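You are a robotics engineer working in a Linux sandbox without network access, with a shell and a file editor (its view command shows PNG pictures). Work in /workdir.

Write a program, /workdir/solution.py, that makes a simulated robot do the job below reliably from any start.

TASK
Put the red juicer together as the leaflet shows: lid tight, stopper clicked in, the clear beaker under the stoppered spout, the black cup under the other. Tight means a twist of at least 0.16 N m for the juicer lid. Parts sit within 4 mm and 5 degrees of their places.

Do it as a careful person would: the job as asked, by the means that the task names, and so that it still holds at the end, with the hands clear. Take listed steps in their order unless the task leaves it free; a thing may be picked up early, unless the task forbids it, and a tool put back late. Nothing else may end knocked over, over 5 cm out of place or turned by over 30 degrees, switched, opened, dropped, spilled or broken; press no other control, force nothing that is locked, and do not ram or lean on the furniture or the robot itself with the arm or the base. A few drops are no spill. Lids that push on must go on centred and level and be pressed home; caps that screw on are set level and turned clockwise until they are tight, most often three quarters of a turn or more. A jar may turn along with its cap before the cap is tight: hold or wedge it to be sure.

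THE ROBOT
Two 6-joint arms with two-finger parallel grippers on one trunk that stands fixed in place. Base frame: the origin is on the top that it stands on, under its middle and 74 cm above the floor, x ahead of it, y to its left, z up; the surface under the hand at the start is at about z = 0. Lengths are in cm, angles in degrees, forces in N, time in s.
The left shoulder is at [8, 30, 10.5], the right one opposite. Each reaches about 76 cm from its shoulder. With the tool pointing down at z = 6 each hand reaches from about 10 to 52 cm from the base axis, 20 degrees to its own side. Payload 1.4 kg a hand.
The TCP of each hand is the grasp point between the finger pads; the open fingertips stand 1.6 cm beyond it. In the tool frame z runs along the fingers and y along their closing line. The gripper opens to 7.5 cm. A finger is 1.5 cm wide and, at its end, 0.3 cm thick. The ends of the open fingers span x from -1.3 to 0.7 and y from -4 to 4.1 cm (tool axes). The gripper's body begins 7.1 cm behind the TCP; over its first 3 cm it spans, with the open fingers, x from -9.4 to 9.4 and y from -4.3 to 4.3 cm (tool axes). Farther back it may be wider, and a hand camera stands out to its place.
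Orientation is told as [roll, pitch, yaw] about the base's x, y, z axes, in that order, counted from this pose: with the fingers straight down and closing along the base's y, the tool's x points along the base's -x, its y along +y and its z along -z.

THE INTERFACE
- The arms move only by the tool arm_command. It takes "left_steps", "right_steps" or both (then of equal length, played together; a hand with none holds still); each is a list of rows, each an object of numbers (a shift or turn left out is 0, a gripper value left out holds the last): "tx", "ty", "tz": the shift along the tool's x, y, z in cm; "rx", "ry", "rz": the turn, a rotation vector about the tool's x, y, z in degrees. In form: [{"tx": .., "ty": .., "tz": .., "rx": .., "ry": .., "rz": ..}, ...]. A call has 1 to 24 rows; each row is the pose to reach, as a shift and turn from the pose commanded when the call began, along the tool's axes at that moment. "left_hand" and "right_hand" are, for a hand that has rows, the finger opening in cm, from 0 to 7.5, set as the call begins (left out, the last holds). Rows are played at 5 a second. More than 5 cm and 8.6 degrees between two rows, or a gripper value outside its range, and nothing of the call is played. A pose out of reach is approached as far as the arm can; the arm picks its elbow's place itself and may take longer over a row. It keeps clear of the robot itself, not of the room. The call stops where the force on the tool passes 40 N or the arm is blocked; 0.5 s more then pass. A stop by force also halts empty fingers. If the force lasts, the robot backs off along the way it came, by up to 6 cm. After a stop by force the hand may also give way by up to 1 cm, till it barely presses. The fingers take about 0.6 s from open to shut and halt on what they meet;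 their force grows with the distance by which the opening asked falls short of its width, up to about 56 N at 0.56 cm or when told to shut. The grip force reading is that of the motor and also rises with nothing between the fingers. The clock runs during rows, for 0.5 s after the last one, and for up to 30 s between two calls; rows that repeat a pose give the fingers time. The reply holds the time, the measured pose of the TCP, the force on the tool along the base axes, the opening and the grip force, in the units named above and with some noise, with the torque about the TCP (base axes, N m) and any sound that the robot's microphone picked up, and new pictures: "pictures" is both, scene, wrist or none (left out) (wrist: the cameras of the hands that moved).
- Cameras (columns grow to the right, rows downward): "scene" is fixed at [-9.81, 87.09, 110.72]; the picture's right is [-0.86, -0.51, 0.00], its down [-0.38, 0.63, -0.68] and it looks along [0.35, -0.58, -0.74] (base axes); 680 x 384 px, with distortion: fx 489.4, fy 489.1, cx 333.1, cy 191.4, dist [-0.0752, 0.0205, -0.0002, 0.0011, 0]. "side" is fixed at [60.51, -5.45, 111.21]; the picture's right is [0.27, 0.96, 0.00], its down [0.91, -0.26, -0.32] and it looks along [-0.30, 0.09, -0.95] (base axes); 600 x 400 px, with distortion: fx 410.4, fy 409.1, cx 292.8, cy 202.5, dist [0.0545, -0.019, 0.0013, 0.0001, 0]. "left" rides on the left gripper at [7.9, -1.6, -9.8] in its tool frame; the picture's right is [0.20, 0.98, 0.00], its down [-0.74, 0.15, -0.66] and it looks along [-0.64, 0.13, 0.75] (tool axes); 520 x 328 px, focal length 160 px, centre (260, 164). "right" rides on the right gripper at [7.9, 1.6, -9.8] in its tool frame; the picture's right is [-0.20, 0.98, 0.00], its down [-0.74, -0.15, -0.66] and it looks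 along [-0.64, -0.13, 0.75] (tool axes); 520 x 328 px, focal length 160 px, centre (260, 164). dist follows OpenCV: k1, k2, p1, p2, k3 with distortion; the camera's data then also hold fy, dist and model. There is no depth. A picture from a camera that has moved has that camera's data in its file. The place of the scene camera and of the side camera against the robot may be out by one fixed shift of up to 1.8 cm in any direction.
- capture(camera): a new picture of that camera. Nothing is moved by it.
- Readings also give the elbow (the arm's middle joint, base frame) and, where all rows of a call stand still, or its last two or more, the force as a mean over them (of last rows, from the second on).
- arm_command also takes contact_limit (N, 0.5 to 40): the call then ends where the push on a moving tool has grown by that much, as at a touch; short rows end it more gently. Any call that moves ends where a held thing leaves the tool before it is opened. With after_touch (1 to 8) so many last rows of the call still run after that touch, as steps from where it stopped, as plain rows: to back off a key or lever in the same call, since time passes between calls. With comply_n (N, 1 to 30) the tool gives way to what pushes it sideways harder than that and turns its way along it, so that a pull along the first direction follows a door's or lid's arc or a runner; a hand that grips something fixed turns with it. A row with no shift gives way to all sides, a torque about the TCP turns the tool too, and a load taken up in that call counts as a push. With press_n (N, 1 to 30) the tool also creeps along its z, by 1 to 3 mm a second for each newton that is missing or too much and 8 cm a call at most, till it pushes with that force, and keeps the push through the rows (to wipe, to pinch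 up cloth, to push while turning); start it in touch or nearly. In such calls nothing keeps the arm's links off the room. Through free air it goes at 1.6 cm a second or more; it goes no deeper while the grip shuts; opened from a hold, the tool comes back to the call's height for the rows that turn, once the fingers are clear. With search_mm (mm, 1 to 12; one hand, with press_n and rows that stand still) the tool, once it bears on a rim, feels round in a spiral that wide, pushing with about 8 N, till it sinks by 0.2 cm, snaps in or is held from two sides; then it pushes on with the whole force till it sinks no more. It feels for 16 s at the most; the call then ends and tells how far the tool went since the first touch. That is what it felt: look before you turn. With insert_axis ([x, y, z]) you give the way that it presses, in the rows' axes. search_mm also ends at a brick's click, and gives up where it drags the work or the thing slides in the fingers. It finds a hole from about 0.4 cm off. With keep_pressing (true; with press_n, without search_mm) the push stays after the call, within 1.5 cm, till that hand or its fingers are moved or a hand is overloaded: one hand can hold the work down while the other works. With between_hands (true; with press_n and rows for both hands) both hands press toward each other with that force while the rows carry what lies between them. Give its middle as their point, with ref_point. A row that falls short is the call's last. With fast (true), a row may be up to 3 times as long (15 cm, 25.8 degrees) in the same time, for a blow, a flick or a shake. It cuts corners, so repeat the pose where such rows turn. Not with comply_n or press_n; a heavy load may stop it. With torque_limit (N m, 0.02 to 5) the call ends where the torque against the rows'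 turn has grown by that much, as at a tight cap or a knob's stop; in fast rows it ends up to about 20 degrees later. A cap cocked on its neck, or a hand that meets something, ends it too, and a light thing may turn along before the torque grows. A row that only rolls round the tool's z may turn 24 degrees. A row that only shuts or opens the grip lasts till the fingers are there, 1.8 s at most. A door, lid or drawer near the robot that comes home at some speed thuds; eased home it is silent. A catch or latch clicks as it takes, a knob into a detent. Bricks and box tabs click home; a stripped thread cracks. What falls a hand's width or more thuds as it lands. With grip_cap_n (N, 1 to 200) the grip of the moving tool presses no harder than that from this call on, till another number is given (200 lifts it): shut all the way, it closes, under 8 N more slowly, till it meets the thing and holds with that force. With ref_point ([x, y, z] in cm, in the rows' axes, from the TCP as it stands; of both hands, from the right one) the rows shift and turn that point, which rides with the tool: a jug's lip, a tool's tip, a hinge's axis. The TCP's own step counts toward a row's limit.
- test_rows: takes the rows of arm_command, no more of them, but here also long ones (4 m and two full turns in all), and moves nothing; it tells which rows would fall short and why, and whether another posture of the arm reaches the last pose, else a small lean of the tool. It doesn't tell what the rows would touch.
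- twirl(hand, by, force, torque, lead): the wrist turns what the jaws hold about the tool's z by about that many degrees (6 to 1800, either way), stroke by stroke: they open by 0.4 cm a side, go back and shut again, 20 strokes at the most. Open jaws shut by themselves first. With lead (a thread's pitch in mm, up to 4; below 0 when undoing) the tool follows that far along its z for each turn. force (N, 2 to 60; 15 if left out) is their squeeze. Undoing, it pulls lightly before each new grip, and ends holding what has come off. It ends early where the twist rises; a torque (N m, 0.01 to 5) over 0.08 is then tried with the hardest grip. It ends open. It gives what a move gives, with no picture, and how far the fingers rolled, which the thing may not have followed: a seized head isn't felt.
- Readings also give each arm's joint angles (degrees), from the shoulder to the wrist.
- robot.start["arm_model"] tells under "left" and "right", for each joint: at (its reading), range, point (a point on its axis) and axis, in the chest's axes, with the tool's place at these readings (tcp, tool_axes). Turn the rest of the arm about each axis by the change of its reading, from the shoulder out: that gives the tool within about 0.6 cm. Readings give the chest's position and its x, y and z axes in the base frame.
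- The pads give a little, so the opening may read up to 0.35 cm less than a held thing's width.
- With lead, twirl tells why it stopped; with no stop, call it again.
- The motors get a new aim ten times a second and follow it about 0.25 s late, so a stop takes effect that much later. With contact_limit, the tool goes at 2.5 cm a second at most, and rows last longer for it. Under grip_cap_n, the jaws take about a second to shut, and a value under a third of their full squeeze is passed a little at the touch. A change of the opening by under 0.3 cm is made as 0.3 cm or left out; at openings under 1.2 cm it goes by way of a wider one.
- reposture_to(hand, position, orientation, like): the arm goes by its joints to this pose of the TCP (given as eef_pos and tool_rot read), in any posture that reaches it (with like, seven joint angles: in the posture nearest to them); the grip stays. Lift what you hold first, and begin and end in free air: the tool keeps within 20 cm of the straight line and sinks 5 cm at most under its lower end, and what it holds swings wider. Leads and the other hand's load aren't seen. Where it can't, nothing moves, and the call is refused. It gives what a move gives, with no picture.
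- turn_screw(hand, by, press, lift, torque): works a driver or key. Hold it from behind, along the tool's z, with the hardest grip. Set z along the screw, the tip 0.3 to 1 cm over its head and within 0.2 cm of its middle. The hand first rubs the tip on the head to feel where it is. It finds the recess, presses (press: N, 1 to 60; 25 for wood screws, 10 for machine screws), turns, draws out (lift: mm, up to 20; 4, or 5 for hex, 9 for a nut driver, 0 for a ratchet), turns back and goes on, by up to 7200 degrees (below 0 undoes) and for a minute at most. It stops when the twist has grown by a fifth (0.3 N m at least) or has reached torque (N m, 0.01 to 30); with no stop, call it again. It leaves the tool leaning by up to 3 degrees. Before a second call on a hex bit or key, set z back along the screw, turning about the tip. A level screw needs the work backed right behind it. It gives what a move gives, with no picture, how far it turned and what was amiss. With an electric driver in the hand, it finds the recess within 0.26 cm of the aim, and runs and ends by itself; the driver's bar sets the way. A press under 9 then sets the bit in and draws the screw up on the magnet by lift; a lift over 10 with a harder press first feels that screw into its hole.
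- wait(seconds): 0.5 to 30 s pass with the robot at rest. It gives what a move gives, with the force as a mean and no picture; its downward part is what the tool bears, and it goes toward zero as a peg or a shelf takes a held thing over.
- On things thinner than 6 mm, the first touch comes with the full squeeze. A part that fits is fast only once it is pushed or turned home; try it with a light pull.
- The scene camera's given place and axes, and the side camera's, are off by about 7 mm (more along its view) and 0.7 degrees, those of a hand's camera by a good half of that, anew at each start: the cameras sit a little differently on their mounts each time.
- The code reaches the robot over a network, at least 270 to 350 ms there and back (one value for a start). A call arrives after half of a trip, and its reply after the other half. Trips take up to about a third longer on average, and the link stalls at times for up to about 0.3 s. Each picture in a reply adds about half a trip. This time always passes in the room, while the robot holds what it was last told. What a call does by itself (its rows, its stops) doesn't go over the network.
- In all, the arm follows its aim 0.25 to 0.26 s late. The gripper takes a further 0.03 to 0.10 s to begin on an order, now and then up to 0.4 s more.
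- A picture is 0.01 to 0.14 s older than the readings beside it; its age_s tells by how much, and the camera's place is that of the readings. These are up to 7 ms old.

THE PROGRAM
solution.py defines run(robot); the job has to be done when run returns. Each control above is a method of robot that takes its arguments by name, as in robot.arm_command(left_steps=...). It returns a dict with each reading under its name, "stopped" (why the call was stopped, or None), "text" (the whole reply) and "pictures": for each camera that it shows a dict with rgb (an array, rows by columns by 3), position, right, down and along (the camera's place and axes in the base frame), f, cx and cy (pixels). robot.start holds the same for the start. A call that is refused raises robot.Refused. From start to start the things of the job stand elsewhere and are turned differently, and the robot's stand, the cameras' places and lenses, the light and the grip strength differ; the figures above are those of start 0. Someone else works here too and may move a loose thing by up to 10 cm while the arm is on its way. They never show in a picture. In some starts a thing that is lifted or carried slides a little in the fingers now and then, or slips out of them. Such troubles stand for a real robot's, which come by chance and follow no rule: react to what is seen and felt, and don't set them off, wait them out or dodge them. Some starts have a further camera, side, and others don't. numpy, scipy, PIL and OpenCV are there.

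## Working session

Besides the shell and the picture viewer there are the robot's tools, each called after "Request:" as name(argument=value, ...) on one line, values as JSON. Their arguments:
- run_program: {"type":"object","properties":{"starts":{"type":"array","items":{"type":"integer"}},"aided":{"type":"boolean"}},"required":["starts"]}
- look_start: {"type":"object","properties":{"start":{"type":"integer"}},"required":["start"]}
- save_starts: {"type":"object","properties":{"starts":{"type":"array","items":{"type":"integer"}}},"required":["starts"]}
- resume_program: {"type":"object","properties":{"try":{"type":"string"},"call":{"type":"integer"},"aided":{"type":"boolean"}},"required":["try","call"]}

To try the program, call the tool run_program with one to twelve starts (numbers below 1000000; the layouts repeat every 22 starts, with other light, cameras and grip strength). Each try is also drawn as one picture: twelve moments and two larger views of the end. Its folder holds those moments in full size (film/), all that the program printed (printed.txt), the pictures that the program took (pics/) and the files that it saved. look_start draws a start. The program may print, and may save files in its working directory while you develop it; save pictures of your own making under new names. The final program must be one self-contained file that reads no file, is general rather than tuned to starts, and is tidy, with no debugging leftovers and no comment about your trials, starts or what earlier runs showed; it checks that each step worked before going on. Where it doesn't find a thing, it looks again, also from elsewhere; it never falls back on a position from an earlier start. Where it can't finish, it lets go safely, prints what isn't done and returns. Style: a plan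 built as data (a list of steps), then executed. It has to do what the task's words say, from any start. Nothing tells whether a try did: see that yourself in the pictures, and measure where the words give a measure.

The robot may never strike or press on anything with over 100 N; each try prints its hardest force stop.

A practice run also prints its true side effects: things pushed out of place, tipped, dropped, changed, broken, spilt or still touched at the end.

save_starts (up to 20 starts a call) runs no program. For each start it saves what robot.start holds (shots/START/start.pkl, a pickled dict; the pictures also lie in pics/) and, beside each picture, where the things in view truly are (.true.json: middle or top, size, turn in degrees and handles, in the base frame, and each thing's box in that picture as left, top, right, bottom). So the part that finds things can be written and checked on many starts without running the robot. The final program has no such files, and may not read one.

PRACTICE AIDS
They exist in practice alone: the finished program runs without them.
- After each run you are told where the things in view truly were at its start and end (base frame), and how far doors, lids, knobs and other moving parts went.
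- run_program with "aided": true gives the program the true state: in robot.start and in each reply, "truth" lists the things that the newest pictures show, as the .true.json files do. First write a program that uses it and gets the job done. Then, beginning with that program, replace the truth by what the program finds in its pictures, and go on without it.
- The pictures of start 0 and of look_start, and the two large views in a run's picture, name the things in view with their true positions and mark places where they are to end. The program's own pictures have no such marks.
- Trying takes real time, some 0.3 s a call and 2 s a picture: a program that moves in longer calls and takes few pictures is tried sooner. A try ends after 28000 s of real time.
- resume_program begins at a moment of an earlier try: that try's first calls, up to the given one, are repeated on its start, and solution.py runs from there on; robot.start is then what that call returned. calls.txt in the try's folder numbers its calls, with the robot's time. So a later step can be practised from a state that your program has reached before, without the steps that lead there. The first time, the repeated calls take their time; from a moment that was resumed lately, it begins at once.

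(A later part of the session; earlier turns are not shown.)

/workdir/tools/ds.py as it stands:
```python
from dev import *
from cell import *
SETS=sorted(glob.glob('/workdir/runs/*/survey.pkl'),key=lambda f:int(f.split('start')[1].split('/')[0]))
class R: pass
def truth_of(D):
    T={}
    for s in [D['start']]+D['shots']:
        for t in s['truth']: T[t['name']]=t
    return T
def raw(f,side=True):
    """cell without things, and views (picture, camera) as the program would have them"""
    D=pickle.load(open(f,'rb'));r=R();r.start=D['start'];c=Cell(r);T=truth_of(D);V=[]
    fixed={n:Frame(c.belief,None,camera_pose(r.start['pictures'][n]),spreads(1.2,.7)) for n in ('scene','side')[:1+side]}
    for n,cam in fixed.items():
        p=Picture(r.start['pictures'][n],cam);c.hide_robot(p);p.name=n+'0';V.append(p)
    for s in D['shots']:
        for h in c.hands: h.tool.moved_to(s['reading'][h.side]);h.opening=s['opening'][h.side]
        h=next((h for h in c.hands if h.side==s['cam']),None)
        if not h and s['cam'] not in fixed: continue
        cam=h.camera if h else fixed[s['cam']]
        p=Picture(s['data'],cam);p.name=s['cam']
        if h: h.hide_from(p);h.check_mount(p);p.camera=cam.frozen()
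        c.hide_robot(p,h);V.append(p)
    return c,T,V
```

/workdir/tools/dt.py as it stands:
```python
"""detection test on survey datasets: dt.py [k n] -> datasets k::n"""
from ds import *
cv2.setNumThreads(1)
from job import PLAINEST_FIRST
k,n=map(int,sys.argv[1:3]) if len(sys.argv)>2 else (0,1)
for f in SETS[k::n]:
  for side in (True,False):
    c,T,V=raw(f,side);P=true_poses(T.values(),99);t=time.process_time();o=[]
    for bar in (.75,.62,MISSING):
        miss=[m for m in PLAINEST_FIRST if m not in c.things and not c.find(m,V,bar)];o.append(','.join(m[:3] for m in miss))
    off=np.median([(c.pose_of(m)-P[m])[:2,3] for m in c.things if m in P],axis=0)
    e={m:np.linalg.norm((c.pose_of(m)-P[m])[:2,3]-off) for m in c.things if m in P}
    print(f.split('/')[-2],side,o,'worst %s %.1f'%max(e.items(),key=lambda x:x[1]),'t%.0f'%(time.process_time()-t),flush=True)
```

```bash
cd /workdir && cat tools/harness.py && (tools/py tools/dt.py 0 2 > /tmp/dt0.txt 2>&1 &) ; sleep 1
```

```text
"""Dev wrapper: logs to dev.txt, overlays, checkpoints.  go(robot, resume=(run,step), upto=N)"""
import os
for k in('OPENBLAS_NUM_THREADS','OMP_NUM_THREADS'): os.environ[k]='1'
from dev import *
cv2.setNumThreads(1)
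import job,handling,cell as cellmod,hands,traceback,functools,resource
from job import *
MODS=[job,handling,cellmod,hands]
class Proxy:
    def __init__(s,robot,n=0): s.r=robot;s.start=robot.start;s.n=n;s.truth={};s.t=0;s.note(robot.start);s.Refused=robot.Refused;s.log=[];s.last={}
    def note(s,r):
        for t in r.get('truth',[]) or []: s.truth[t['name']]=t
        s.fresh={t['name'] for t in r.get('truth',[]) or []};s.t=r.get('time_s',s.t)
    def __getattr__(s,k):
        if k.startswith('__') or k=='r': raise AttributeError(k)
        def f(**kw):
            r=getattr(s.r,k)(**kw);s.n+=1;s.note(r)
            if 'time_s' in r: s.last=r
            if r.get('stopped'): print('  STOP #%d'%s.n,r['stopped'])
            for x in r:
                if 'heard' in x or 'reach' in x: print('  NOTE #%d'%s.n,x,r[x])
            s.log.append((s.n,k,kw,{a:b for a,b in r.items() if a not in('pictures','text')}));return r
        return f
    def __getstate__(s): return dict(n=s.n,truth=s.truth,start=s.start,log=[],t=s.t,last={},fresh=set())
C=None
def fm(a,n=1): return '('+' '.join('%.*f'%(n,x) for x in np.ravel(a))+')'
def overlay(c,p,tag,ag):
    im=cv2.resize(np.uint8(np.clip(p.image*.8,0,1)**.7*255),None,fx=1.5,fy=1.5,interpolation=cv2.INTER_CUBIC);sc=c.scene();p.refresh()
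    for n in ag:
        o=Outline.of_part(p,sc,n,7)
        if len(o.points):
            for q in (o.seen(p,sc[n])[0]+.5)*1.5-.5: cv2.circle(im,np.int32(q*4),3,(0,255,255) if ag[n]>CONFIRMED else (255,0,255),-1,cv2.LINE_AA,2)
    if p.size[0]==520: im=np.ascontiguousarray(im[::-1,::-1])
    cv2.putText(im,tag,(5,18),0,.55,(255,255,0));cv2.imwrite('ov_%s.jpg'%tag.split()[0],im[...,::-1],[1,88])
INV={v:k for k,v in NAMES.items()}
def rel(c,n,ref):
    """estimated and true pose of n in ref"""
    R=c.robot;T=true_poses(R.truth.values(),99)
    if n not in T or ref not in T or n not in c.things or ref not in c.things: return ''
    a=inverse(T[ref])@T[n];b=inverse(c.pose_of(ref))@c.pose_of(n);P=PARTS[n].period
    mid=apply(b,PARTS[n].middle)[:2]-apply(a,PARTS[n].middle)[:2] if n not in OFF else (b-a)[:2,3]
    return '%s%s true%s%s t%s err%s%s t%.0f'%(n[:3],'' if INV[n] in R.fresh else '?',fm(a[:3,3]),' y%.0f'%wrapped(yaw_of(a),P) if P else '',R.truth[INV[n]]['tilt'],fm([*mid,b[2,3]-a[2,3]]),' y%.0f'%wrapped(yaw_of(b)-yaw_of(a),P) if P else '',tilt_of(b))
def patch(owner,name,before=None,after=None):
    f=getattr(owner,name)
    @functools.wraps(f)
    def g(*a,**k):
        if before: before(*a,**k)
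        r=f(*a,**k)
        if after: after(r,*a,**k)
        return r
    setattr(owner,name,g)
    if owner in MODS:
        for m in MODS:
            if getattr(m,name,None) is f: setattr(m,name,g)
def N(): return '#%d'%C.robot.n
def studied(ag,c,p,within=0):
    c.nl=getattr(c,'nl',0)+1;held=[h.load for h in c.hands if h.load]
    print('  L%d %s'%(c.nl,N()),' '.join('%s%.0f'%(n[:3],100*a) for n,a in ag.items()),*['| '+rel(c,n,'base') for n in held or [n for n in getattr(c,'watch',()) if n in ag]]);overlay(c,p,'%03d %s'%(c.nl,N()),ag)
patch(Cell,'study',after=studied)
def found(r,c,name,pics,bar=0):
    if (not r and bar<.4) or C.step: print('  find',N(),name,r,fm(c.pose_of(name)[:2,3]) if r else '')
patch(Cell,'find',after=found)
patch(Cell,'measure',after=lambda r,c,n:print('  measured',N(),rel(c,n,'base'),'est',fm(seat_offset(c,n)[:2,3],2),'baseyaw%.1f'%wrapped(yaw_of(c.pose_of('base'))-c.robot.truth['juicer base']['yaw'])))
patch(handling,'nudge',lambda c,n,a:print('  nudge',N(),n,fm(a[:2],2)))
patch(handling,'grasp',after=lambda r,c,h,n:n in('beaker','cup') and print('  grasp',h.side,'closing',fm((inverse(c.pose_of('base'))@h.pose)[:2,1]),'at',fm((inverse(c.pose_of('base'))@h.pose)[:2,3]),'tilt%.0f'%(180-tilt_of(h.pose))))
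patch(Cell,'locate',lambda c,n:print('  locate',N(),n))
patch(handling,'transfer',lambda c,n,h,g,s:print(' transfer',N(),n,h.side,'tilt%.0f'%(180-tilt_of(g)),'from',fm(c.pose_of(n)[:3,3],0),'to',s.on or fm(s.local[:2,3],0)))
patch(handling,'put_aside',lambda c,n,a:print(' aside',N(),n))
patch(handling,'inspect',after=lambda r,c,h,n,g:print('  inspected',N(),rel(c,n,'base')))
patch(handling,'squeeze',after=lambda r,h,g,n:print('  squeeze',N(),n,h.opening))
patch(handling,'let_go',lambda c:print(' let_go',N()))
patch(job,'best_course',after=lambda r,c:print('  best_course','stay' if r is None else '%d%s'%(sum(wrapped(yaw_of(b)-yaw_of(a)) for a,b in zip(r,r[1:])),fm((r[-1]-r[0])[:2,3],0)),'base',fm(c.pose_of('base')[:2,3]),'%.0f'%yaw_of(c.pose_of('base')),'cpu%.0f'%time.process_time()))
patch(handling,'reach',lambda c,h,n,g,o:n in('base','lid') and print('  reach',N(),n,h.side,'tilt%.0f'%(180-tilt_of(g))))
patch(job,'wind_up',after=lambda r,*a:print('  wind_up',N(),r))
patch(job,'best_pinch',after=lambda r,c:print('  pinch',N(),r[0].side,'dip%.0f'%(tilt_of(r[1])-90),'heading%.0f'%np.degrees(np.arctan2(r[1][1,2],r[1][0,2]))))
patch(Hand,'set_fingers',after=lambda r,h,o,f=0:o==0 and C.step==10 and print('  fingers',N(),f,h.opening))
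def force(h): return fm(C.robot.last.get(h.side+'_force',[0]),0)
def lowered(r,p,floor,*a): print('  lower',N(),'h%.2f floor%.1f'%(p.height(),floor),'off',fm((p.thing.pose-p.goal(p.yaw))[:2,3],2),'F',force(p.hand))
patch(Placing,'lower',after=lowered)
for nm in('aim_again','find_key','sinks'): patch(Placing,nm,after=lambda r,p,*a,nm=nm:print('  ',nm,N(),'h%.2f'%p.height()))
patch(Hand,'feel_round',after=lambda r,h,mm:print('  feel',N(),mm,[(k,v) for k,v in C.robot.last.items() if not k.startswith(('left_','right_','chest','time','text','truth','pict','left j','right j')) and v]))
def pathed(r,sp,*a):
    if r is None: pickle.dump((sp,a),open('nopath%d.pkl'%C.robot.n,'wb'));print('  nopath',N())
patch(Space,'path',after=pathed)
patch(Space,'escape',after=lambda r,*a:print('  escape',N(),len(r)))
import fcntl,ctypes,gc
LOCK=[]
def lock(c,*a):
    while not c.step and not LOCK:
        for k in range(2):
            f=open('/tmp/survey%d.lock'%k,'w')
            try: fcntl.flock(f,fcntl.LOCK_EX|fcntl.LOCK_NB);LOCK.append(f);return
            except OSError: f.close()
        time.sleep(1)
patch(Cell,'find',lock)
def status(c,args):
    gc.collect();ctypes.CDLL('libc.so.6').malloc_trim(0)
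    while LOCK: LOCK.pop().close()
    for n in (args or ['base'])[:1]:
        if n!='base': print('   =',rel(c,n,'base'))
def final(c):
    R=c.robot
    for cam in c.cameras: R.capture(camera=cam)
    T=true_poses(R.truth.values(),99)
    if 'base' not in T: return
    whole=assembled(np.eye(4));out=[]
    for n in SEATS:
        if n not in T: out.append(n+'?');continue
        on=SEATS[n].on if SEATS[n].on in T else 'base';d=inverse(whole[n])@whole[on]@inverse(T[on])@T[n];P=PARTS[n].period;y=wrapped(yaw_of(d),P) if P else 0;t=R.truth[INV[n]]['tilt']
        bad=np.linalg.norm(d[:3,3])>.39 or abs(y)>4 or t>4 or (n=='lid' and d[2,3]>-.1)
        out.append(('!!' if bad else '')+n[:3]+(fm(d[:3,3])+'y%.0f t%d'%(y,t) if bad else '%.2f'%np.linalg.norm(d[:3,3])))
    print('FINAL',' '.join(out))
def go(robot,resume=None,upto=None,plan=None):
    global C
    t0=time.time();first=0;out=sys.stdout;sys.stdout=open('dev.txt','w',1);plan=(plan or job.PLAN)[:upto]
    if resume:
        c=pickle.load(open(glob.glob('/workdir/runs/%s*/ck%d.pkl'%resume)[0],'rb'));R=c.robot;R.r=robot;R.Refused=robot.Refused;first=resume[1];c.__dict__.setdefault('screwed',0)
    else: R=Proxy(robot);c=Cell(R)
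    C=c;res='done'
    stamp=lambda:'call %d sim%.0f real%.0f cpu%.0f'%(R.n,R.t,time.time()-t0,time.process_time())
    try:
        for k,step in list(enumerate(plan))[first:]:
            c.step=k;pickle.dump(c,open('ck%d.pkl'%k,'wb'));print('STEP',k,step[1].__name__,*step[2:],stamp())
            if not job.carry_out(c,*step):
                res='GAVE UP at %d %s'%(k,step[0]);break
            status(c,step[2:])
        else: pickle.dump(c,open('ck%d.pkl'%len(plan),'wb'))
    except Exception: traceback.print_exc(file=sys.stdout);res='CRASH'
    try: final(c)
    except Exception: traceback.print_exc(file=sys.stdout)
    print('END',res,stamp(),'MB%d'%(resource.getrusage(0).ru_maxrss/1024))
    pickle.dump(R.log,open('log.pkl','wb'));sys.stdout=out;print(res)
```

```bash
cd /workdir && cat tools/dt.py | head -40; nproc; free -m; (tools/py tools/dt.py 1 2 > /tmp/dt1.txt 2>&1 &); sleep 420; cat /tmp/dt0.txt /tmp/dt1.txt | cut -c1-200
```

```text
"""detection test on survey datasets: dt.py [k n] -> datasets k::n"""
from ds import *
cv2.setNumThreads(1)
from job import PLAINEST_FIRST
k,n=map(int,sys.argv[1:3]) if len(sys.argv)>2 else (0,1)
for f in SETS[k::n]:
  for side in (True,False):
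    c,T,V=raw(f,side);P=true_poses(T.values(),99);t=time.process_time();o=[]
    for bar in (.75,.62,MISSING):
        miss=[m for m in PLAINEST_FIRST if m not in c.things and not c.find(m,V,bar)];o.append(','.join(m[:3] for m in miss))
    off=np.median([(c.pose_of(m)-P[m])[:2,3] for m in c.things if m in P],axis=0)
    e={m:np.linalg.norm((c.pose_of(m)-P[m])[:2,3]-off) for m in c.things if m in P}
    print(f.split('/')[-2],side,o,'worst %s %.1f'%max(e.items(),key=lambda x:x[1]),'t%.0f'%(time.process_time()-t),flush=True)
2
               total        used        free      shared  buff/cache   available
Mem:            3984         560        2793          13         872        3424
Swap:              0           0           0
019_start1 True ['str', '', ''] worst beaker 0.3 t17
019_start1 False ['str', '', ''] worst beaker 0.3 t10
019_start3 True ['', '', ''] worst strainer 0.1 t15
019_start3 False ['', '', ''] worst strainer 0.1 t11
019_start7 True ['', '', ''] worst wiper 0.2 t16
019_start7 False ['bas,str', '', ''] worst cup 0.3 t16
019_start12 True ['str,dru', '', ''] worst stopper 0.3 t22
019_start12 False ['str,dru', '', ''] worst drum 0.3 t18
019_start15 True ['lid,str', '', ''] worst wiper 0.1 t21
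019_start15 False ['str', '', ''] worst hopper 0.2 t15
019_start18 True ['', '', ''] worst stopper 0.1 t20
019_start18 False ['', '', ''] worst wiper 0.2 t14
019_start2 True ['str,dru', '', ''] worst cup 0.2 t15
019_start2 False ['str,dru', '', ''] worst cup 0.2 t11
019_start5 True ['lid', '', ''] worst cup 0.1 t15
019_start5 False ['', '', ''] worst cup 0.1 t11
019_start10 True ['str,dru', '', ''] worst wiper 0.2 t21
019_start10 False ['dru,bea', '', ''] worst wiper 0.2 t17
019_start13 True ['str,dru', '', ''] worst hopper 0.4 t23
019_start13 False ['str', '', ''] worst hopper 0.4 t16
019_start16 True ['str', '', ''] worst cup 0.3 t18
019_start16 False ['hop,str', '', ''] worst hopper 0.4 t18
019_start21 True ['', '', ''] worst hopper 0.3 t19
019_start21 False ['', '', ''] worst hopper 0.4 t13
```

```bash
cd /workdir && cp tools/stub.py solution.py && cat solution.py
```

```text
import sys; sys.path.insert(0,'/workdir/tools')
from harness import go
def run(robot): go(robot)
```

Request:
run_program(starts=[60,63,46,64,65,61,54,59], aided=true)

```text
start 60: the program ran to its end; ended at 1378 s after 720 calls; force stops 0; side effects: none; picture: runs/027_start60/film.png
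truly, at the start (base frame, cm): juicer base middle [53.6, 9.3, 9.0], turned 130.0 degrees; juicer drum middle [40.7, 34.7, 3.8], turned -79.0 degrees; wiper frame middle [13.9, 50.6, 2.5], turned -109.0 degrees; juicer strainer middle [20.1, 18.5, 3.2], turned -76.0 degrees; auger middle [35.4, 10.4, 3.7], turned -119.0 degrees; hopper middle [17.7, -10.0, 2.6], turned -12.0 degrees; pusher middle [15.5, 3.3, 4.5], turned 84.0 degrees; juice beaker middle [22.4, 36.7, 5.3], turned 66.0 degrees; pulp cup middle [45.3, -26.4, 5.3], turned 143.0 degrees; juicer lid middle [40.6, -10.3, 3.8], turned -11.0 degrees; spout stopper middle [25.5, -29.2, 1.3], turned 123.0 degrees; beet shot bottle middle [37.0, -36.5, 4.1], turned -121.0 degrees; berry shot bottle middle [45.5, -37.0, 4.1], turned -80.0 degrees; carrot shot bottle middle [28.5, -36.0, 4.1], turned -84.0 degrees; melon shot bottle middle [43.0, -44.2, 4.1], turned -113.0 degrees; coconut shot bottle middle [34.0, -44.0, 4.1], turned -117.0 degrees
truly, at the end (base frame, cm): juicer base middle [51.8, 6.5, 9.0], turned 84.0 degrees; juicer drum middle [52.2, 6.3, 16.3], turned 85.0 degrees; wiper frame middle [53.4, 6.5, 15.6], turned 85.0 degrees; juicer strainer middle [53.4, 6.5, 16.3], turned -107.0 degrees; auger middle [53.2, 6.4, 16.8], turned -96.0 degrees; hopper middle [53.3, 6.5, 26.9], turned 75.0 degrees; pusher middle [53.4, 6.5, 25.8], turned 169.0 degrees; juice beaker middle [52.3, -4.2, 5.3], turned -29.0 degrees; pulp cup middle [54.3, 17.2, 5.3], turned -137.0 degrees; juicer lid middle [53.3, 6.5, 22.5], turned 139.0 degrees; spout stopper middle [52.5, -2.7, 16.2], turned -123.0 degrees; kale shot bottle middle [26.0, -52.0, 4.1], turned -88.0 degrees; ginger shot bottle middle [26.0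, -43.5, 4.1], turned -125.0 degrees; coconut shot bottle middle [34.0, -44.0, 4.1], turned -117.0 degrees; carrot shot bottle middle [28.5, -36.0, 4.1], turned -84.0 degrees; beet shot bottle middle [37.0, -36.5, 4.1], turned -121.0 degrees
done

start 63: the program ran to its end; ended at 880 s after 467 calls; force stops 0; side effects: none; picture: runs/027_start63/film.png
truly, at the start (base frame, cm): juicer base middle [44.9, -16.0, 9.0], turned -90.0 degrees; juicer drum middle [43.1, 11.9, 3.8], turned -84.0 degrees; wiper frame middle [19.5, 22.5, 2.5], turned 80.0 degrees; juicer strainer middle [25.8, -4.6, 3.2], turned 122.0 degrees; auger middle [20.4, -15.9, 3.7], turned -82.0 degrees; hopper middle [15.9, -50.4, 2.6], turned -11.0 degrees; pusher middle [37.1, -54.8, 4.5], turned 5.0 degrees; juice beaker middle [14.0, 7.5, 5.3], turned 53.0 degrees; pulp cup middle [46.6, -56.4, 5.3], turned 112.0 degrees; juicer lid middle [48.3, -37.3, 3.8], turned -153.0 degrees; spout stopper middle [28.4, -29.8, 1.3], turned 114.0 degrees; carrot shot bottle middle [28.5, -66.0, 4.1], turned -84.0 degrees; ginger shot bottle middle [26.0, -73.5, 4.1], turned -125.0 degrees; beet shot bottle middle [37.0, -66.5, 4.1], turned -121.0 degrees; coconut shot bottle middle [34.0, -74.0, 4.1], turned -117.0 degrees; kale shot bottle middle [26.0, -82.0, 4.1], turned -88.0 degrees
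truly, at the end (base frame, cm): juicer base middle [44.8, -16.0, 9.0], turned -91.0 degrees; juicer drum middle [44.6, -15.7, 16.3], turned -92.0 degrees; wiper frame middle [43.6, -15.8, 15.6], turned 88.0 degrees; juicer strainer middle [43.6, -15.8, 16.3], turned 149.0 degrees; auger middle [43.4, -16.0, 16.8], turned -93.0 degrees; hopper middle [43.6, -15.9, 26.9], turned 125.0 degrees; pusher middle [43.6, -15.9, 25.8], turned 26.0 degrees; juice beaker middle [43.8, -5.2, 5.3], turned 159.0 degrees; pulp cup middle [43.0, -26.7, 5.3], turned 177.0 degrees; juicer lid middle [43.5, -15.9, 22.5], turned -50.0 degrees; spout stopper middle [43.9, -6.7, 16.2], turned 113.0 degrees; orange slice middle [25.2, 52.9, 1.7], turned -90.0 degrees; kiwi slice middle [16.8, 52.9, 1.7], turned 178.0 degrees; pineapple ring middle [33.6, 52.9, 1.7], turned 111.0 degrees; pineapple ring middle [25.2, 61.3, 1.7], turned -23.0 degrees; carrot shot bottle middle [28.5, -66.0, 4.1], turned -84.0 degrees
done

start 46: the program ran to its end; ended at 1163 s after 612 calls; force stops 0; side effects: none; picture: runs/027_start46/film.png
truly, at the start (base frame, cm): juicer base middle [51.7, 10.5, 9.0], turned 10.0 degrees; juicer drum middle [41.2, 42.6, 3.8], turned -72.0 degrees; wiper frame middle [15.6, 47.4, 2.5], turned 171.0 degrees; juicer strainer middle [20.6, 30.8, 3.2], turned 7.0 degrees; auger middle [22.8, -4.1, 3.7], turned -102.0 degrees; hopper middle [20.6, -20.1, 2.6], turned 48.0 degrees; pusher middle [38.9, 10.5, 4.5], turned -114.0 degrees; juice beaker middle [14.4, 7.2, 5.3], turned 25.0 degrees; pulp cup middle [47.5, -25.7, 5.3], turned 155.0 degrees; juicer lid middle [43.7, -8.9, 3.8], turned -78.0 degrees; spout stopper middle [31.1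, 17.1, 1.3], turned -9.0 degrees; beet shot bottle middle [37.0, -36.5, 4.1], turned -121.0 degrees; berry shot bottle middle [45.5, -37.0, 4.1], turned -80.0 degrees; carrot shot bottle middle [28.5, -36.0, 4.1], turned -84.0 degrees; melon shot bottle middle [43.0, -44.2, 4.1], turned -113.0 degrees; coconut shot bottle middle [34.0, -44.0, 4.1], turned -117.0 degrees
truly, at the end (base frame, cm): juicer base middle [54.6, 12.1, 9.0], turned -45.0 degrees; juicer drum middle [54.2, 12.1, 16.3], turned -46.0 degrees; wiper frame middle [53.6, 11.1, 15.6], turned 132.0 degrees; juicer strainer middle [53.7, 11.1, 16.3], turned -61.0 degrees; auger middle [53.7, 11.0, 16.8], turned -47.0 degrees; hopper middle [53.6, 11.2, 26.9], turned 82.0 degrees; pusher middle [53.6, 11.1, 25.8], turned -129.0 degrees; juice beaker middle [46.0, 18.6, 5.3], turned 176.0 degrees; pulp cup middle [61.1, 3.4, 5.3], turned -160.0 degrees; juicer lid middle [53.5, 11.1, 22.5], turned 45.0 degrees; spout stopper middle [47.2, 17.8, 16.2], turned 26.0 degrees; kale shot bottle middle [26.0, -52.0, 4.1], turned -88.0 degrees; ginger shot bottle middle [26.0, -43.5, 4.1], turned -125.0 degrees; coconut shot bottle middle [34.0, -44.0, 4.1], turned -117.0 degrees; carrot shot bottle middle [28.5, -36.0, 4.1], turned -84.0 degrees; beet shot bottle middle [37.0, -36.5, 4.1], turned -121.0 degrees
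done

start 64: the program ran to its end; ended at 1044 s after 532 calls; force stops 0; side effects: none; picture: runs/027_start64/film.png
truly, at the start (base frame, cm): juicer base middle [40.4, 33.8, 9.0], turned -160.0 degrees; juicer drum middle [38.2, 73.5, 3.8], turned -75.0 degrees; wiper frame middle [19.6, 68.7, 2.5], turned -90.0 degrees; juicer strainer middle [20.5, 32.3, 3.2], turned -131.0 degrees; auger middle [30.8, 52.7, 3.7], turned -180.0 degrees; hopper middle [31.9, 9.7, 2.6], turned 68.0 degrees; pusher middle [7.1, 14.8, 4.5], turned 17.0 degrees; juice beaker middle [10.3, 51.2, 5.3], turned 169.0 degrees; pulp cup middle [33.1, -7.0, 5.3], turned 56.0 degrees; juicer lid middle [51.0, 13.4, 3.8], turned 4.0 degrees; spout stopper middle [11.5, 5.9, 1.3], turned 10.0 degrees; melon shot bottle middle [43.0, -24.2, 4.1], turned -113.0 degrees; coconut shot bottle middle [34.0, -24.0, 4.1], turned -117.0 degrees; beet shot bottle middle [37.0, -16.5, 4.1], turned -121.0 degrees; berry shot bottle middle [45.5, -17.0, 4.1], turned -80.0 degrees; kale shot bottle middle [26.0, -32.0, 4.1], turned -88.0 degrees
truly, at the end (base frame, cm): juicer base middle [37.2, 37.9, 9.0], turned 89.0 degrees; juicer drum middle [37.5, 37.7, 16.3], turned 89.0 degrees; wiper frame middle [38.8, 37.9, 15.6], turned -91.0 degrees; juicer strainer middle [38.8, 37.9, 16.3], turned -72.0 degrees; auger middle [38.7, 37.9, 16.8], turned 148.0 degrees; hopper middle [38.6, 37.9, 26.9], turned 148.0 degrees; pusher middle [38.7, 37.9, 25.8], turned 177.0 degrees; juice beaker middle [38.4, 27.2, 5.3], turned 67.0 degrees; pulp cup middle [38.9, 48.7, 5.3], turned 84.0 degrees; juicer lid middle [38.7, 37.9, 22.5], turned -178.0 degrees; spout stopper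 middle [38.5, 28.7, 16.2], turned -162.0 degrees; kale shot bottle middle [26.0, -32.0, 4.1], turned -88.0 degrees; week rack middle [41.0, -42.0, 1.5], turned -90.0 degrees; ginger shot bottle middle [26.0, -23.5, 4.1], turned -125.0 degrees; coconut shot bottle middle [34.0, -24.0, 4.1], turned -117.0 degrees; melon shot bottle middle [43.0, -24.2, 4.1], turned -113.0 degrees
done

start 65: the program ran to its end; ended at 1056 s after 556 calls; force stops 0; side effects: none; picture: runs/027_start65/film.png
truly, at the start (base frame, cm): juicer base middle [38.1, 17.3, 9.0], turned 107.0 degrees; juicer drum middle [37.9, 60.9, 3.8], turned -5.0 degrees; wiper frame middle [11.4, 47.5, 2.5], turned -152.0 degrees; juicer strainer middle [22.1, 32.5, 3.2], turned -82.0 degrees; auger middle [15.9, 20.3, 3.7], turned 172.0 degrees; hopper middle [14.4, -14.4, 2.6], turned 27.0 degrees; pusher middle [43.7, 33.7, 4.5], turned 15.0 degrees; juice beaker middle [29.9, 43.1, 5.3], turned 163.0 degrees; pulp cup middle [19.8, 6.8, 5.3], turned 66.0 degrees; juicer lid middle [43.2, -1.6, 3.8], turned -91.0 degrees; spout stopper middle [30.5, 4.4, 1.3], turned -94.0 degrees; beet shot bottle middle [37.0, -26.5, 4.1], turned -121.0 degrees; melon shot bottle middle [43.0, -34.2, 4.1], turned -113.0 degrees; berry shot bottle middle [45.5, -27.0, 4.1], turned -80.0 degrees; coconut shot bottle middle [34.0, -34.0, 4.1], turned -117.0 degrees; carrot shot bottle middle [28.5, -26.0, 4.1], turned -84.0 degrees
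truly, at the end (base frame, cm): juicer base middle [38.0, 17.4, 9.0], turned 106.0 degrees; juicer drum middle [38.5, 17.2, 16.3], turned 105.0 degrees; wiper frame middle [39.6, 17.7, 15.6], turned 105.0 degrees; juicer strainer middle [39.5, 17.7, 16.3], turned -65.0 degrees; auger middle [39.3, 17.7, 16.8], turned 115.0 degrees; hopper middle [39.4, 17.8, 26.9], turned 152.0 degrees; pusher middle [39.5, 17.8, 25.8], turned 10.0 degrees; juice beaker middle [42.1, 7.6, 5.3], turned -177.0 degrees; pulp cup middle [36.4, 28.1, 5.3], turned 99.0 degrees; juicer lid middle [39.4, 17.8, 22.5], turned -24.0 degrees; spout stopper middle [41.9, 8.9, 16.2], turned -98.0 degrees; kale shot bottle middle [26.0, -42.0, 4.1], turned -88.0 degrees; ginger shot bottle middle [26.0, -33.5, 4.1], turned -125.0 degrees; coconut shot bottle middle [34.0, -34.0, 4.1], turned -117.0 degrees; week rack middle [41.0, -52.0, 1.5], turned -90.0 degrees; melon shot bottle middle [43.0, -34.2, 4.1], turned -113.0 degrees
done

start 61: the program ran to its end; ended at 1114 s after 574 calls; force stops 0; side effects: none; picture: runs/027_start61/film.png
truly, at the start (base frame, cm): juicer base middle [45.3, 2.7, 9.0], turned 77.0 degrees; juicer drum middle [41.0, 30.4, 3.8], turned -71.0 degrees; wiper frame middle [19.3, 35.8, 2.5], turned 14.0 degrees; juicer strainer middle [14.0, 7.9, 3.2], turned -140.0 degrees; auger middle [26.1, 0.1, 3.7], turned -74.0 degrees; hopper middle [18.0, -20.0, 2.6], turned 100.0 degrees; pusher middle [10.8, -4.3, 4.5], turned -176.0 degrees; juice beaker middle [27.9, 11.7, 5.3], turned -67.0 degrees; pulp cup middle [26.9, -34.2, 5.3], turned 87.0 degrees; juicer lid middle [52.9, -19.0, 3.8], turned 175.0 degrees; spout stopper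 middle [40.4, -14.5, 1.3], turned 50.0 degrees; beet shot bottle middle [37.0, -46.5, 4.1], turned -121.0 degrees; berry shot bottle middle [45.5, -47.0, 4.1], turned -80.0 degrees; carrot shot bottle middle [28.5, -46.0, 4.1], turned -84.0 degrees; leaflet middle [61.9, 34.0, 13.3], turned -90.0 degrees; melon shot bottle middle [43.0, -54.2, 4.1], turned -113.0 degrees
truly, at the end (base frame, cm): juicer base middle [44.4, 1.5, 9.0], turned 101.0 degrees; juicer drum middle [44.8, 1.3, 16.3], turned 101.0 degrees; wiper frame middle [46.0, 1.9, 15.6], turned -79.0 degrees; juicer strainer middle [45.9, 1.7, 16.3], turned -148.0 degrees; auger middle [45.8, 1.7, 16.8], turned -136.0 degrees; hopper middle [45.8, 1.8, 26.9], turned 172.0 degrees; pusher middle [45.9, 1.7, 25.8], turned -104.0 degrees; juice beaker middle [48.1, -8.4, 5.3], turned -63.0 degrees; pulp cup middle [43.6, 12.3, 5.3], turned 160.0 degrees; juicer lid middle [45.8, 1.8, 22.5], turned -74.0 degrees; spout stopper middle [47.6, -7.3, 16.2], turned 130.0 degrees; ginger shot bottle middle [26.0, -53.5, 4.1], turned -125.0 degrees; carrot shot bottle middle [28.5, -46.0, 4.1], turned -84.0 degrees; coconut shot bottle middle [34.0, -54.0, 4.1], turned -117.0 degrees; kale shot bottle middle [26.0, -62.0, 4.1], turned -88.0 degrees; beet shot bottle middle [37.0, -46.5, 4.1], turned -121.0 degrees
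done

start 54: the program ran to its end; ended at 1231 s after 641 calls; force stops 0; side effects: none; picture: runs/027_start54/film.png
truly, at the start (base frame, cm): juicer base middle [46.3, 12.0, 9.0], turned 59.0 degrees; juicer drum middle [43.1, 41.9, 3.8], turned -84.0 degrees; wiper frame middle [18.9, 46.2, 2.5], turned 148.0 degrees; juicer strainer middle [23.1, 15.1, 3.2], turned 150.0 degrees; auger middle [20.4, 2.0, 3.7], turned 2.0 degrees; hopper middle [26.4, -24.2, 2.6], turned 52.0 degrees; pusher middle [18.9, -7.4, 4.5], turned -81.0 degrees; juice beaker middle [11.5, 14.3, 5.3], turned 76.0 degrees; pulp cup middle [52.8, -20.2, 5.3], turned 17.0 degrees; juicer lid middle [43.2, -6.7, 3.8], turned 92.0 degrees; spout stopper middle [30.2, -2.8, 1.3], turned 21.0 degrees; beet shot bottle middle [37.0, -36.5, 4.1], turned -121.0 degrees; berry shot bottle middle [45.5, -37.0, 4.1], turned -80.0 degrees; carrot shot bottle middle [28.5, -36.0, 4.1], turned -84.0 degrees; melon shot bottle middle [43.0, -44.2, 4.1], turned -113.0 degrees; coconut shot bottle middle [34.0, -44.0, 4.1], turned -117.0 degrees
truly, at the end (base frame, cm): juicer base middle [43.7, 12.5, 9.0], turned 97.0 degrees; juicer drum middle [44.0, 12.3, 16.3], turned 97.0 degrees; wiper frame middle [45.0, 12.8, 15.6], turned 97.0 degrees; juicer strainer middle [45.1, 12.7, 16.3], turned -133.0 degrees; auger middle [45.1, 12.6, 16.8], turned 40.0 degrees; hopper middle [45.1, 12.7, 26.9], turned 61.0 degrees; pusher middle [45.0, 12.7, 25.8], turned 6.0 degrees; juice beaker middle [46.7, 1.8, 5.3], turned 12.0 degrees; pulp cup middle [43.8, 23.2, 5.3], turned 9.0 degrees; juicer lid middle [45.0, 12.7, 22.5], turned 148.0 degrees; spout stopper middle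 [46.2, 3.6, 16.2], turned -12.0 degrees; kale shot bottle middle [26.0, -52.0, 4.1], turned -88.0 degrees; ginger shot bottle middle [26.0, -43.5, 4.1], turned -125.0 degrees; coconut shot bottle middle [34.0, -44.0, 4.1], turned -117.0 degrees; carrot shot bottle middle [28.5, -36.0, 4.1], turned -84.0 degrees; beet shot bottle middle [37.0, -36.5, 4.1], turned -121.0 degrees
done

start 59: the program ran to its end; ended at 1106 s after 583 calls; force stops 0; side effects: none; picture: runs/027_start59/film.png
truly, at the start (base frame, cm): juicer base middle [39.5, -17.8, 9.0], turned -92.0 degrees; juicer drum middle [42.8, 11.6, 3.8], turned -86.0 degrees; wiper frame middle [23.7, 22.9, 2.5], turned 128.0 degrees; juicer strainer middle [18.0, 7.3, 3.2], turned 175.0 degrees; auger middle [20.1, -22.5, 3.7], turned -77.0 degrees; hopper middle [15.6, -56.2, 2.6], turned -34.0 degrees; pusher middle [22.8, -34.2, 4.5], turned -27.0 degrees; juice beaker middle [28.0, -2.0, 5.3], turned -89.0 degrees; pulp cup middle [55.5, -51.9, 5.3], turned -179.0 degrees; juicer lid middle [44.6, -36.6, 3.8], turned -155.0 degrees; spout stopper middle [48.7, -50.5, 1.3], turned 62.0 degrees; carrot shot bottle middle [28.5, -66.0, 4.1], turned -84.0 degrees; ginger shot bottle middle [26.0, -73.5, 4.1], turned -125.0 degrees; beet shot bottle middle [37.0, -66.5, 4.1], turned -121.0 degrees; coconut shot bottle middle [34.0, -74.0, 4.1], turned -117.0 degrees; kale shot bottle middle [26.0, -82.0, 4.1], turned -88.0 degrees
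truly, at the end (base frame, cm): juicer base middle [39.5, -17.8, 9.0], turned -92.0 degrees; juicer drum middle [39.2, -17.4, 16.3], turned -93.0 degrees; wiper frame middle [38.1, -17.6, 15.6], turned 86.0 degrees; juicer strainer middle [38.1, -17.7, 16.3], turned 119.0 degrees; auger middle [38.1, -17.7, 16.8], turned -32.0 degrees; hopper middle [38.2, -17.6, 26.9], turned 113.0 degrees; pusher middle [38.3, -17.6, 25.8], turned 54.0 degrees; juice beaker middle [38.6, -7.0, 5.3], turned -89.0 degrees; pulp cup middle [37.4, -28.4, 5.3], turned -145.0 degrees; juicer lid middle [38.1, -17.6, 22.5], turned -69.0 degrees; spout stopper middle [38.7, -8.4, 16.2], turned 119.0 degrees; orange slice middle [25.2, 52.9, 1.7], turned -90.0 degrees; pineapple ring middle [33.6, 52.9, 1.7], turned 111.0 degrees; kiwi slice middle [16.8, 52.9, 1.7], turned 178.0 degrees; pineapple ring middle [25.2, 61.3, 1.7], turned -23.0 degrees; carrot shot bottle middle [28.5, -66.0, 4.1], turned -84.0 degrees
done
```

```bash
cd /workdir && for s in 60 63 46 64 65 61 54 59; do echo "== $s"; grep -E "^(Could|FINAL|END)|best_course|measured|nudge|aside|nopath" runs/027_start$s/dev.txt | cut -c1-190; done
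```

```text
== 60
  best_course -45(-4 -4) base (55.3 11.2) 130 cpu36
  best_course stay base (53.9 7.3) 86 cpu39
  STOP #225 stopped in row 2 (left hand): it sank and bears again, or is held from two sides; the commanded pose is now the measured one
  feel #225 5.0 [('stopped', 'stopped in row 2 (left hand): it sank and bears again, or is held from two sides; the commanded pose is now the measured one'), ('the left tool went since the f
  STOP #258 stopped in row 10 (left hand): the torque grew by the amount asked; the commanded pose is now the measured one
  STOP #396 stopped in row 2 (right hand): it sank and bears again, or is held from two sides; the commanded pose is now the measured one
  feel #396 5.0 [('stopped', 'stopped in row 2 (right hand): it sank and bears again, or is held from two sides; the commanded pose is now the measured one'), ('the right tool went since the
  measured #459 bea true(-10.4 0.1 0.0) t0 err(-0.4 0.2 0.0) t0 est (-0.01 0.33) baseyaw0.9
  nudge #459 beaker (0.00 0.00)
  measured #485 bea true(-10.3 -0.8 0.0) t0 err(-0.3 0.1 0.0) t0 est (0.17 -0.67) baseyaw0.7
  nudge #485 beaker (-0.08 0.34)
  measured #518 bea true(-10.7 0.1 0.0) t0 err(-0.3 0.2 0.0) t0 est (-0.23 0.28) baseyaw0.7
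  nudge #518 beaker (0.03 0.19)
  measured #548 bea true(-10.6 -0.2 0.0) t0 err(-0.3 0.2 0.0) t0 est (-0.13 -0.01) baseyaw0.7
  measured #622 cup true(11.2 0.1 0.0) t0 err(-0.1 -0.1 -0.0) t0 est (0.34 -0.05) baseyaw0.8
  nudge #622 cup (0.00 0.00)
  measured #651 cup true(11.1 -0.4 0.0) t0 err(-0.1 -0.1 -0.0) t0 est (0.17 -0.53) baseyaw0.8
  nudge #651 cup (-0.08 0.26)
  measured #685 cup true(10.8 -0.1 0.0) t0 err(-0.1 -0.1 -0.0) t0 est (-0.06 -0.23) baseyaw0.7
  nudge #685 cup (-0.05 0.38)
  measured #715 cup true(10.9 0.1 0.0) t0 err(-0.1 -0.2 -0.0) t0 est (-0.02 -0.14) baseyaw0.7
FINAL dru0.12 wip0.11 str0.11 aug0.11 lid0.21 hop0.00 pus0.10 sto0.07 bea0.28 cup0.12
END done call 720 sim1375 real2631 cpu153 MB281
== 63
  best_course stay base (42.9 -16.2) -90 cpu23
  STOP #195 stopped in row 11 (right hand): the torque grew by the amount asked; the commanded pose is now the measured one
  STOP #287 stopped in row 2 (left hand): it sank and bears again, or is held from two sides; the commanded pose is now the measured one
  feel #287 5.0 [('stopped', 'stopped in row 2 (left hand): it sank and bears again, or is held from two sides; the commanded pose is now the measured one'), ('the left tool went since the f
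  measured #346 bea true(-11.0 -0.2 0.0) t0 err(-0.1 -0.3 -0.0) t0 est (-0.27 -0.47) baseyaw-1.2
  nudge #346 beaker (0.00 0.00)
  measured #381 bea true(-11.0 0.8 0.0) t0 err(0.0 -0.3 -0.0) t0 est (-0.18 0.56) baseyaw-1.2
  nudge #381 beaker (0.09 -0.28)
  measured #415 bea true(-10.8 0.2 0.0) t0 err(-0.1 -0.2 -0.0) t0 est (-0.08 0.08) baseyaw-1.2
  measured #462 cup true(10.7 -0.2 0.0) t0 err(0.1 0.3 -0.0) t0 est (0.05 0.13) baseyaw-1.3
FINAL dru0.16 wip0.13 str0.13 aug0.15 lid0.20 hop0.10 pus0.10 sto0.09 bea0.24 cup0.20
END done call 467 sim877 real1580 cpu94 MB330
== 46
  best_course -59(0 0) base (52.0 9.2) 10 cpu54
  best_course stay base (53.7 10.5) -46 cpu56
  STOP #110 stopped in row 2 (left hand): it sank and bears again, or is held from two sides; the commanded pose is now the measured one
  feel #110 6.0 [('stopped', 'stopped in row 2 (left hand): it sank and bears again, or is held from two sides; the commanded pose is now the measured one'), ('the left tool went since the f
  STOP #282 stopped in row 10 (left hand): the torque grew by the amount asked; the commanded pose is now the measured one
  measured #449 bea true(-11.0 -0.4 0.0) t0 err(-0.1 -0.0 0.0) t0 est (-0.38 -0.42) baseyaw-1.0
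  nudge #449 beaker (0.00 0.00)
  measured #474 bea true(-11.1 0.4 0.0) t0 err(-0.2 0.0 0.0) t0 est (-0.51 0.41) baseyaw-0.9
  nudge #474 beaker (0.26 -0.21)
  measured #503 bea true(-10.7 -0.1 0.0) t0 err(-0.2 -0.0 0.0) t0 est (-0.04 -0.08) baseyaw-0.9
  measured #542 cup true(10.7 0.4 0.0) t0 err(0.0 0.1 -0.0) t0 est (-0.04 0.52) baseyaw-0.7
  nudge #542 cup (0.00 0.00)
  measured #575 cup true(11.0 -0.3 0.0) t0 err(0.0 0.1 -0.0) t0 est (0.21 -0.25) baseyaw-0.6
  nudge #575 cup (-0.10 0.12)
  measured #607 cup true(10.7 -0.1 0.0) t0 err(0.1 0.1 -0.0) t0 est (0.02 -0.02) baseyaw-0.6
FINAL dru0.09 wip0.08 str0.15 aug0.22 lid0.23 hop0.14 pus0.10 sto0.06 bea0.13 cup0.14
END done call 612 sim1160 real2187 cpu134 MB350
== 64
  best_course -120(0 0) base (39.1 35.0) -159 cpu44
  best_course -45(0 0) base (38.4 36.3) 133 cpu53
  best_course stay base (38.0 37.4) 90 cpu55
  STOP #262 stopped in row 9 (left hand): the torque grew by the amount asked; the commanded pose is now the measured one
  STOP #360 stopped in row 2 (left hand): it sank and bears again, or is held from two sides; the commanded pose is now the measured one
  feel #360 5.0 [('stopped', 'stopped in row 2 (left hand): it sank and bears again, or is held from two sides; the commanded pose is now the measured one'), ('the left tool went since the f
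  measured #427 bea true(-10.7 0.0 0.0) t0 err(-0.2 -0.1 0.0) t0 est (-0.07 -0.02) baseyaw-0.7
  measured #471 cup true(10.9 0.1 0.0) t0 err(0.0 -0.0 -0.0) t0 est (0.12 0.10) baseyaw-0.6
  nudge #471 cup (0.00 0.00)
  measured #498 cup true(10.8 -0.6 0.0) t0 err(0.1 -0.0 -0.0) t0 est (0.11 -0.60) baseyaw-0.5
  nudge #498 cup (-0.05 0.30)
  measured #527 cup true(10.8 -0.1 0.0) t0 err(-0.0 0.0 -0.0) t0 est (-0.01 -0.06) baseyaw-0.5
FINAL dru0.05 wip0.21 str0.21 aug0.11 lid0.23 hop0.10 pus0.00 sto0.08 bea0.13 cup0.09
END done call 532 sim1041 real1949 cpu138 MB318
== 65
  best_course stay base (39.7 17.2) 107 cpu21
  STOP #224 stopped in row 9 (left hand): the torque grew by the amount asked; the commanded pose is now the measured one
  STOP #316 stopped in row 2 (right hand): it sank and bears again, or is held from two sides; the commanded pose is now the measured one
  feel #316 5.0 [('stopped', 'stopped in row 2 (right hand): it sank and bears again, or is held from two sides; the commanded pose is now the measured one'), ('the right tool went since the
  measured #375 bea true(-10.6 0.1 0.0) t0 err(-0.0 -0.2 -0.0) t0 est (0.18 -0.10) baseyaw-0.9
  nudge #375 beaker (0.00 0.00)
  measured #407 bea true(-10.9 -0.2 0.0) t0 err(-0.1 -0.3 -0.0) t0 est (-0.16 -0.52) baseyaw-0.9
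  nudge #407 beaker (0.08 0.26)
  measured #440 bea true(-10.6 0.3 0.0) t0 err(-0.3 -0.1 -0.0) t0 est (-0.11 0.24) baseyaw-0.7
  nudge #440 beaker (0.13 0.14)
  measured #472 bea true(-10.9 -0.2 0.0) t0 err(-0.0 -0.2 -0.0) t0 est (-0.11 -0.46) baseyaw-0.8
  nudge #472 beaker (0.19 0.37)
  measured #504 bea true(-10.6 0.2 0.0) t0 err(-0.2 -0.0 -0.0) t0 est (0.09 0.18) baseyaw-0.7
  measured #551 cup true(10.7 0.0 0.0) t0 err(0.1 -0.0 -0.0) t0 est (0.02 -0.02) baseyaw-0.5
FINAL dru0.15 wip0.11 str0.01 aug0.19 lid0.24 hop0.00 pus0.10 sto0.12 bea0.31 cup0.08
END done call 556 sim1053 real1909 cpu113 MB341
== 61
  best_course 15(0 0) base (47.6 2.2) 77 cpu31
  best_course 15(0 0) base (47.5 1.6) 89 cpu37
  best_course stay base (46.7 1.6) 105 cpu40
  STOP #252 stopped in row 10 (left hand): the torque grew by the amount asked; the commanded pose is now the measured one
  measured #410 bea true(-10.9 0.2 0.0) t0 err(-0.1 0.1 -0.0) t0 est (-0.26 0.34) baseyaw0.2
  nudge #410 beaker (0.00 0.00)
  measured #437 bea true(-10.8 -0.2 0.0) t0 err(-0.1 0.1 -0.0) t0 est (-0.14 -0.13) baseyaw0.3
  nudge #437 beaker (0.07 0.07)
  measured #464 bea true(-10.7 -0.4 0.0) t0 err(-0.1 0.0 -0.0) t0 est (-0.04 -0.33) baseyaw0.2
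  nudge #464 beaker (0.09 0.23)
  measured #492 bea true(-10.3 -0.2 0.0) t0 err(-0.2 0.3 -0.0) t0 est (0.34 0.05) baseyaw0.3
  nudge #492 beaker (-0.08 0.21)
  measured #521 bea true(-10.4 -0.3 0.0) t0 err(-0.2 0.3 -0.0) t0 est (0.22 -0.02) baseyaw0.4
  measured #569 cup true(10.8 0.2 0.0) t0 err(0.0 -0.2 -0.0) t0 est (-0.02 -0.02) baseyaw0.4
FINAL dru0.05 wip0.24 str0.08 aug0.04 lid0.21 hop0.00 pus0.14 sto0.05 !!bea(0.4 -0.3 0.0)y0 t0 cup0.16
END done call 574 sim1111 real1952 cpu127 MB354
== 54
  best_course 30(-5 0) base (47.6 11.5) 59 cpu44
  best_course 15(0 0) base (45.3 12.2) 84 cpu51
  best_course stay base (45.1 11.9) 97 cpu54
  STOP #260 stopped in row 10 (left hand): the torque grew by the amount asked; the commanded pose is now the measured one
  measured #419 bea true(-10.8 0.2 0.0) t0 err(-0.1 0.1 -0.0) t0 est (-0.09 0.30) baseyaw0.2
  nudge #419 beaker (0.00 0.00)
  measured #447 bea true(-11.0 -0.5 0.0) t0 err(-0.1 0.1 -0.0) t0 est (-0.30 -0.49) baseyaw0.3
  nudge #447 beaker (0.15 0.24)
  measured #476 bea true(-10.3 0.2 0.0) t0 err(-0.2 0.0 -0.0) t0 est (0.30 0.20) baseyaw0.3
  nudge #476 beaker (-0.00 0.14)
  measured #506 bea true(-10.5 -0.1 0.0) t0 err(-0.0 0.1 -0.0) t0 est (0.30 -0.06) baseyaw0.3
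  nudge #506 beaker (-0.15 0.17)
  measured #537 bea true(-11.2 -0.1 0.0) t0 err(-0.0 0.1 -0.0) t0 est (-0.39 -0.02) baseyaw0.3
  nudge #537 beaker (0.04 0.18)
  measured #570 bea true(-11.0 -0.2 0.0) t0 err(-0.0 0.1 -0.0) t0 est (-0.20 -0.13) baseyaw0.3
  measured #636 cup true(10.6 0.0 0.0) t0 err(0.2 -0.2 0.0) t0 est (-0.03 -0.13) baseyaw0.4
FINAL dru0.07 wip0.15 str0.06 aug0.08 lid0.21 hop0.10 pus0.00 sto0.11 bea0.31 cup0.19
END done call 641 sim1228 real2234 cpu156 MB366
== 59
  best_course stay base (38.0 -17.8) -93 cpu26
  STOP #209 stopped in row 9 (right hand): the torque grew by the amount asked; the commanded pose is now the measured one
  STOP #246 stopped in row 2 (right hand): it sank and bears again, or is held from two sides; the commanded pose is now the measured one
  feel #246 5.0 [('stopped', 'stopped in row 2 (right hand): it sank and bears again, or is held from two sides; the commanded pose is now the measured one'), ('the right tool went since the
  measured #381 bea true(-11.0 0.0 0.0) t0 err(-0.0 -0.3 0.0) t0 est (-0.20 -0.23) baseyaw-1.4
  nudge #381 beaker (0.00 0.00)
  measured #414 bea true(-10.7 0.6 0.0) t0 err(-0.1 -0.2 0.0) t0 est (0.00 0.39) baseyaw-1.4
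  nudge #414 beaker (-0.00 -0.19)
  measured #444 bea true(-11.1 0.4 0.0) t0 err(-0.1 -0.2 0.0) t0 est (-0.37 0.29) baseyaw-1.3
  nudge #444 beaker (0.19 -0.34)
  measured #474 bea true(-10.8 0.2 0.0) t0 err(-0.0 -0.1 0.0) t0 est (0.00 0.02) baseyaw-1.3
  measured #518 cup true(10.8 0.2 0.0) t0 err(0.1 0.3 0.0) t0 est (0.15 0.52) baseyaw-1.4
  nudge #518 cup (0.00 0.00)
  measured #548 cup true(10.5 0.1 0.0) t0 err(0.1 0.4 0.0) t0 est (-0.25 0.45) baseyaw-1.4
  nudge #548 cup (0.13 -0.22)
  measured #578 cup true(10.7 -0.3 0.0) t0 err(0.1 0.4 0.0) t0 est (-0.05 0.09) baseyaw-1.4
FINAL dru0.18 wip0.03 str0.13 aug0.13 lid0.20 hop0.10 pus0.20 sto0.13 bea0.16 cup0.33
END done call 583 sim1103 real1924 cpu120 MB315
```

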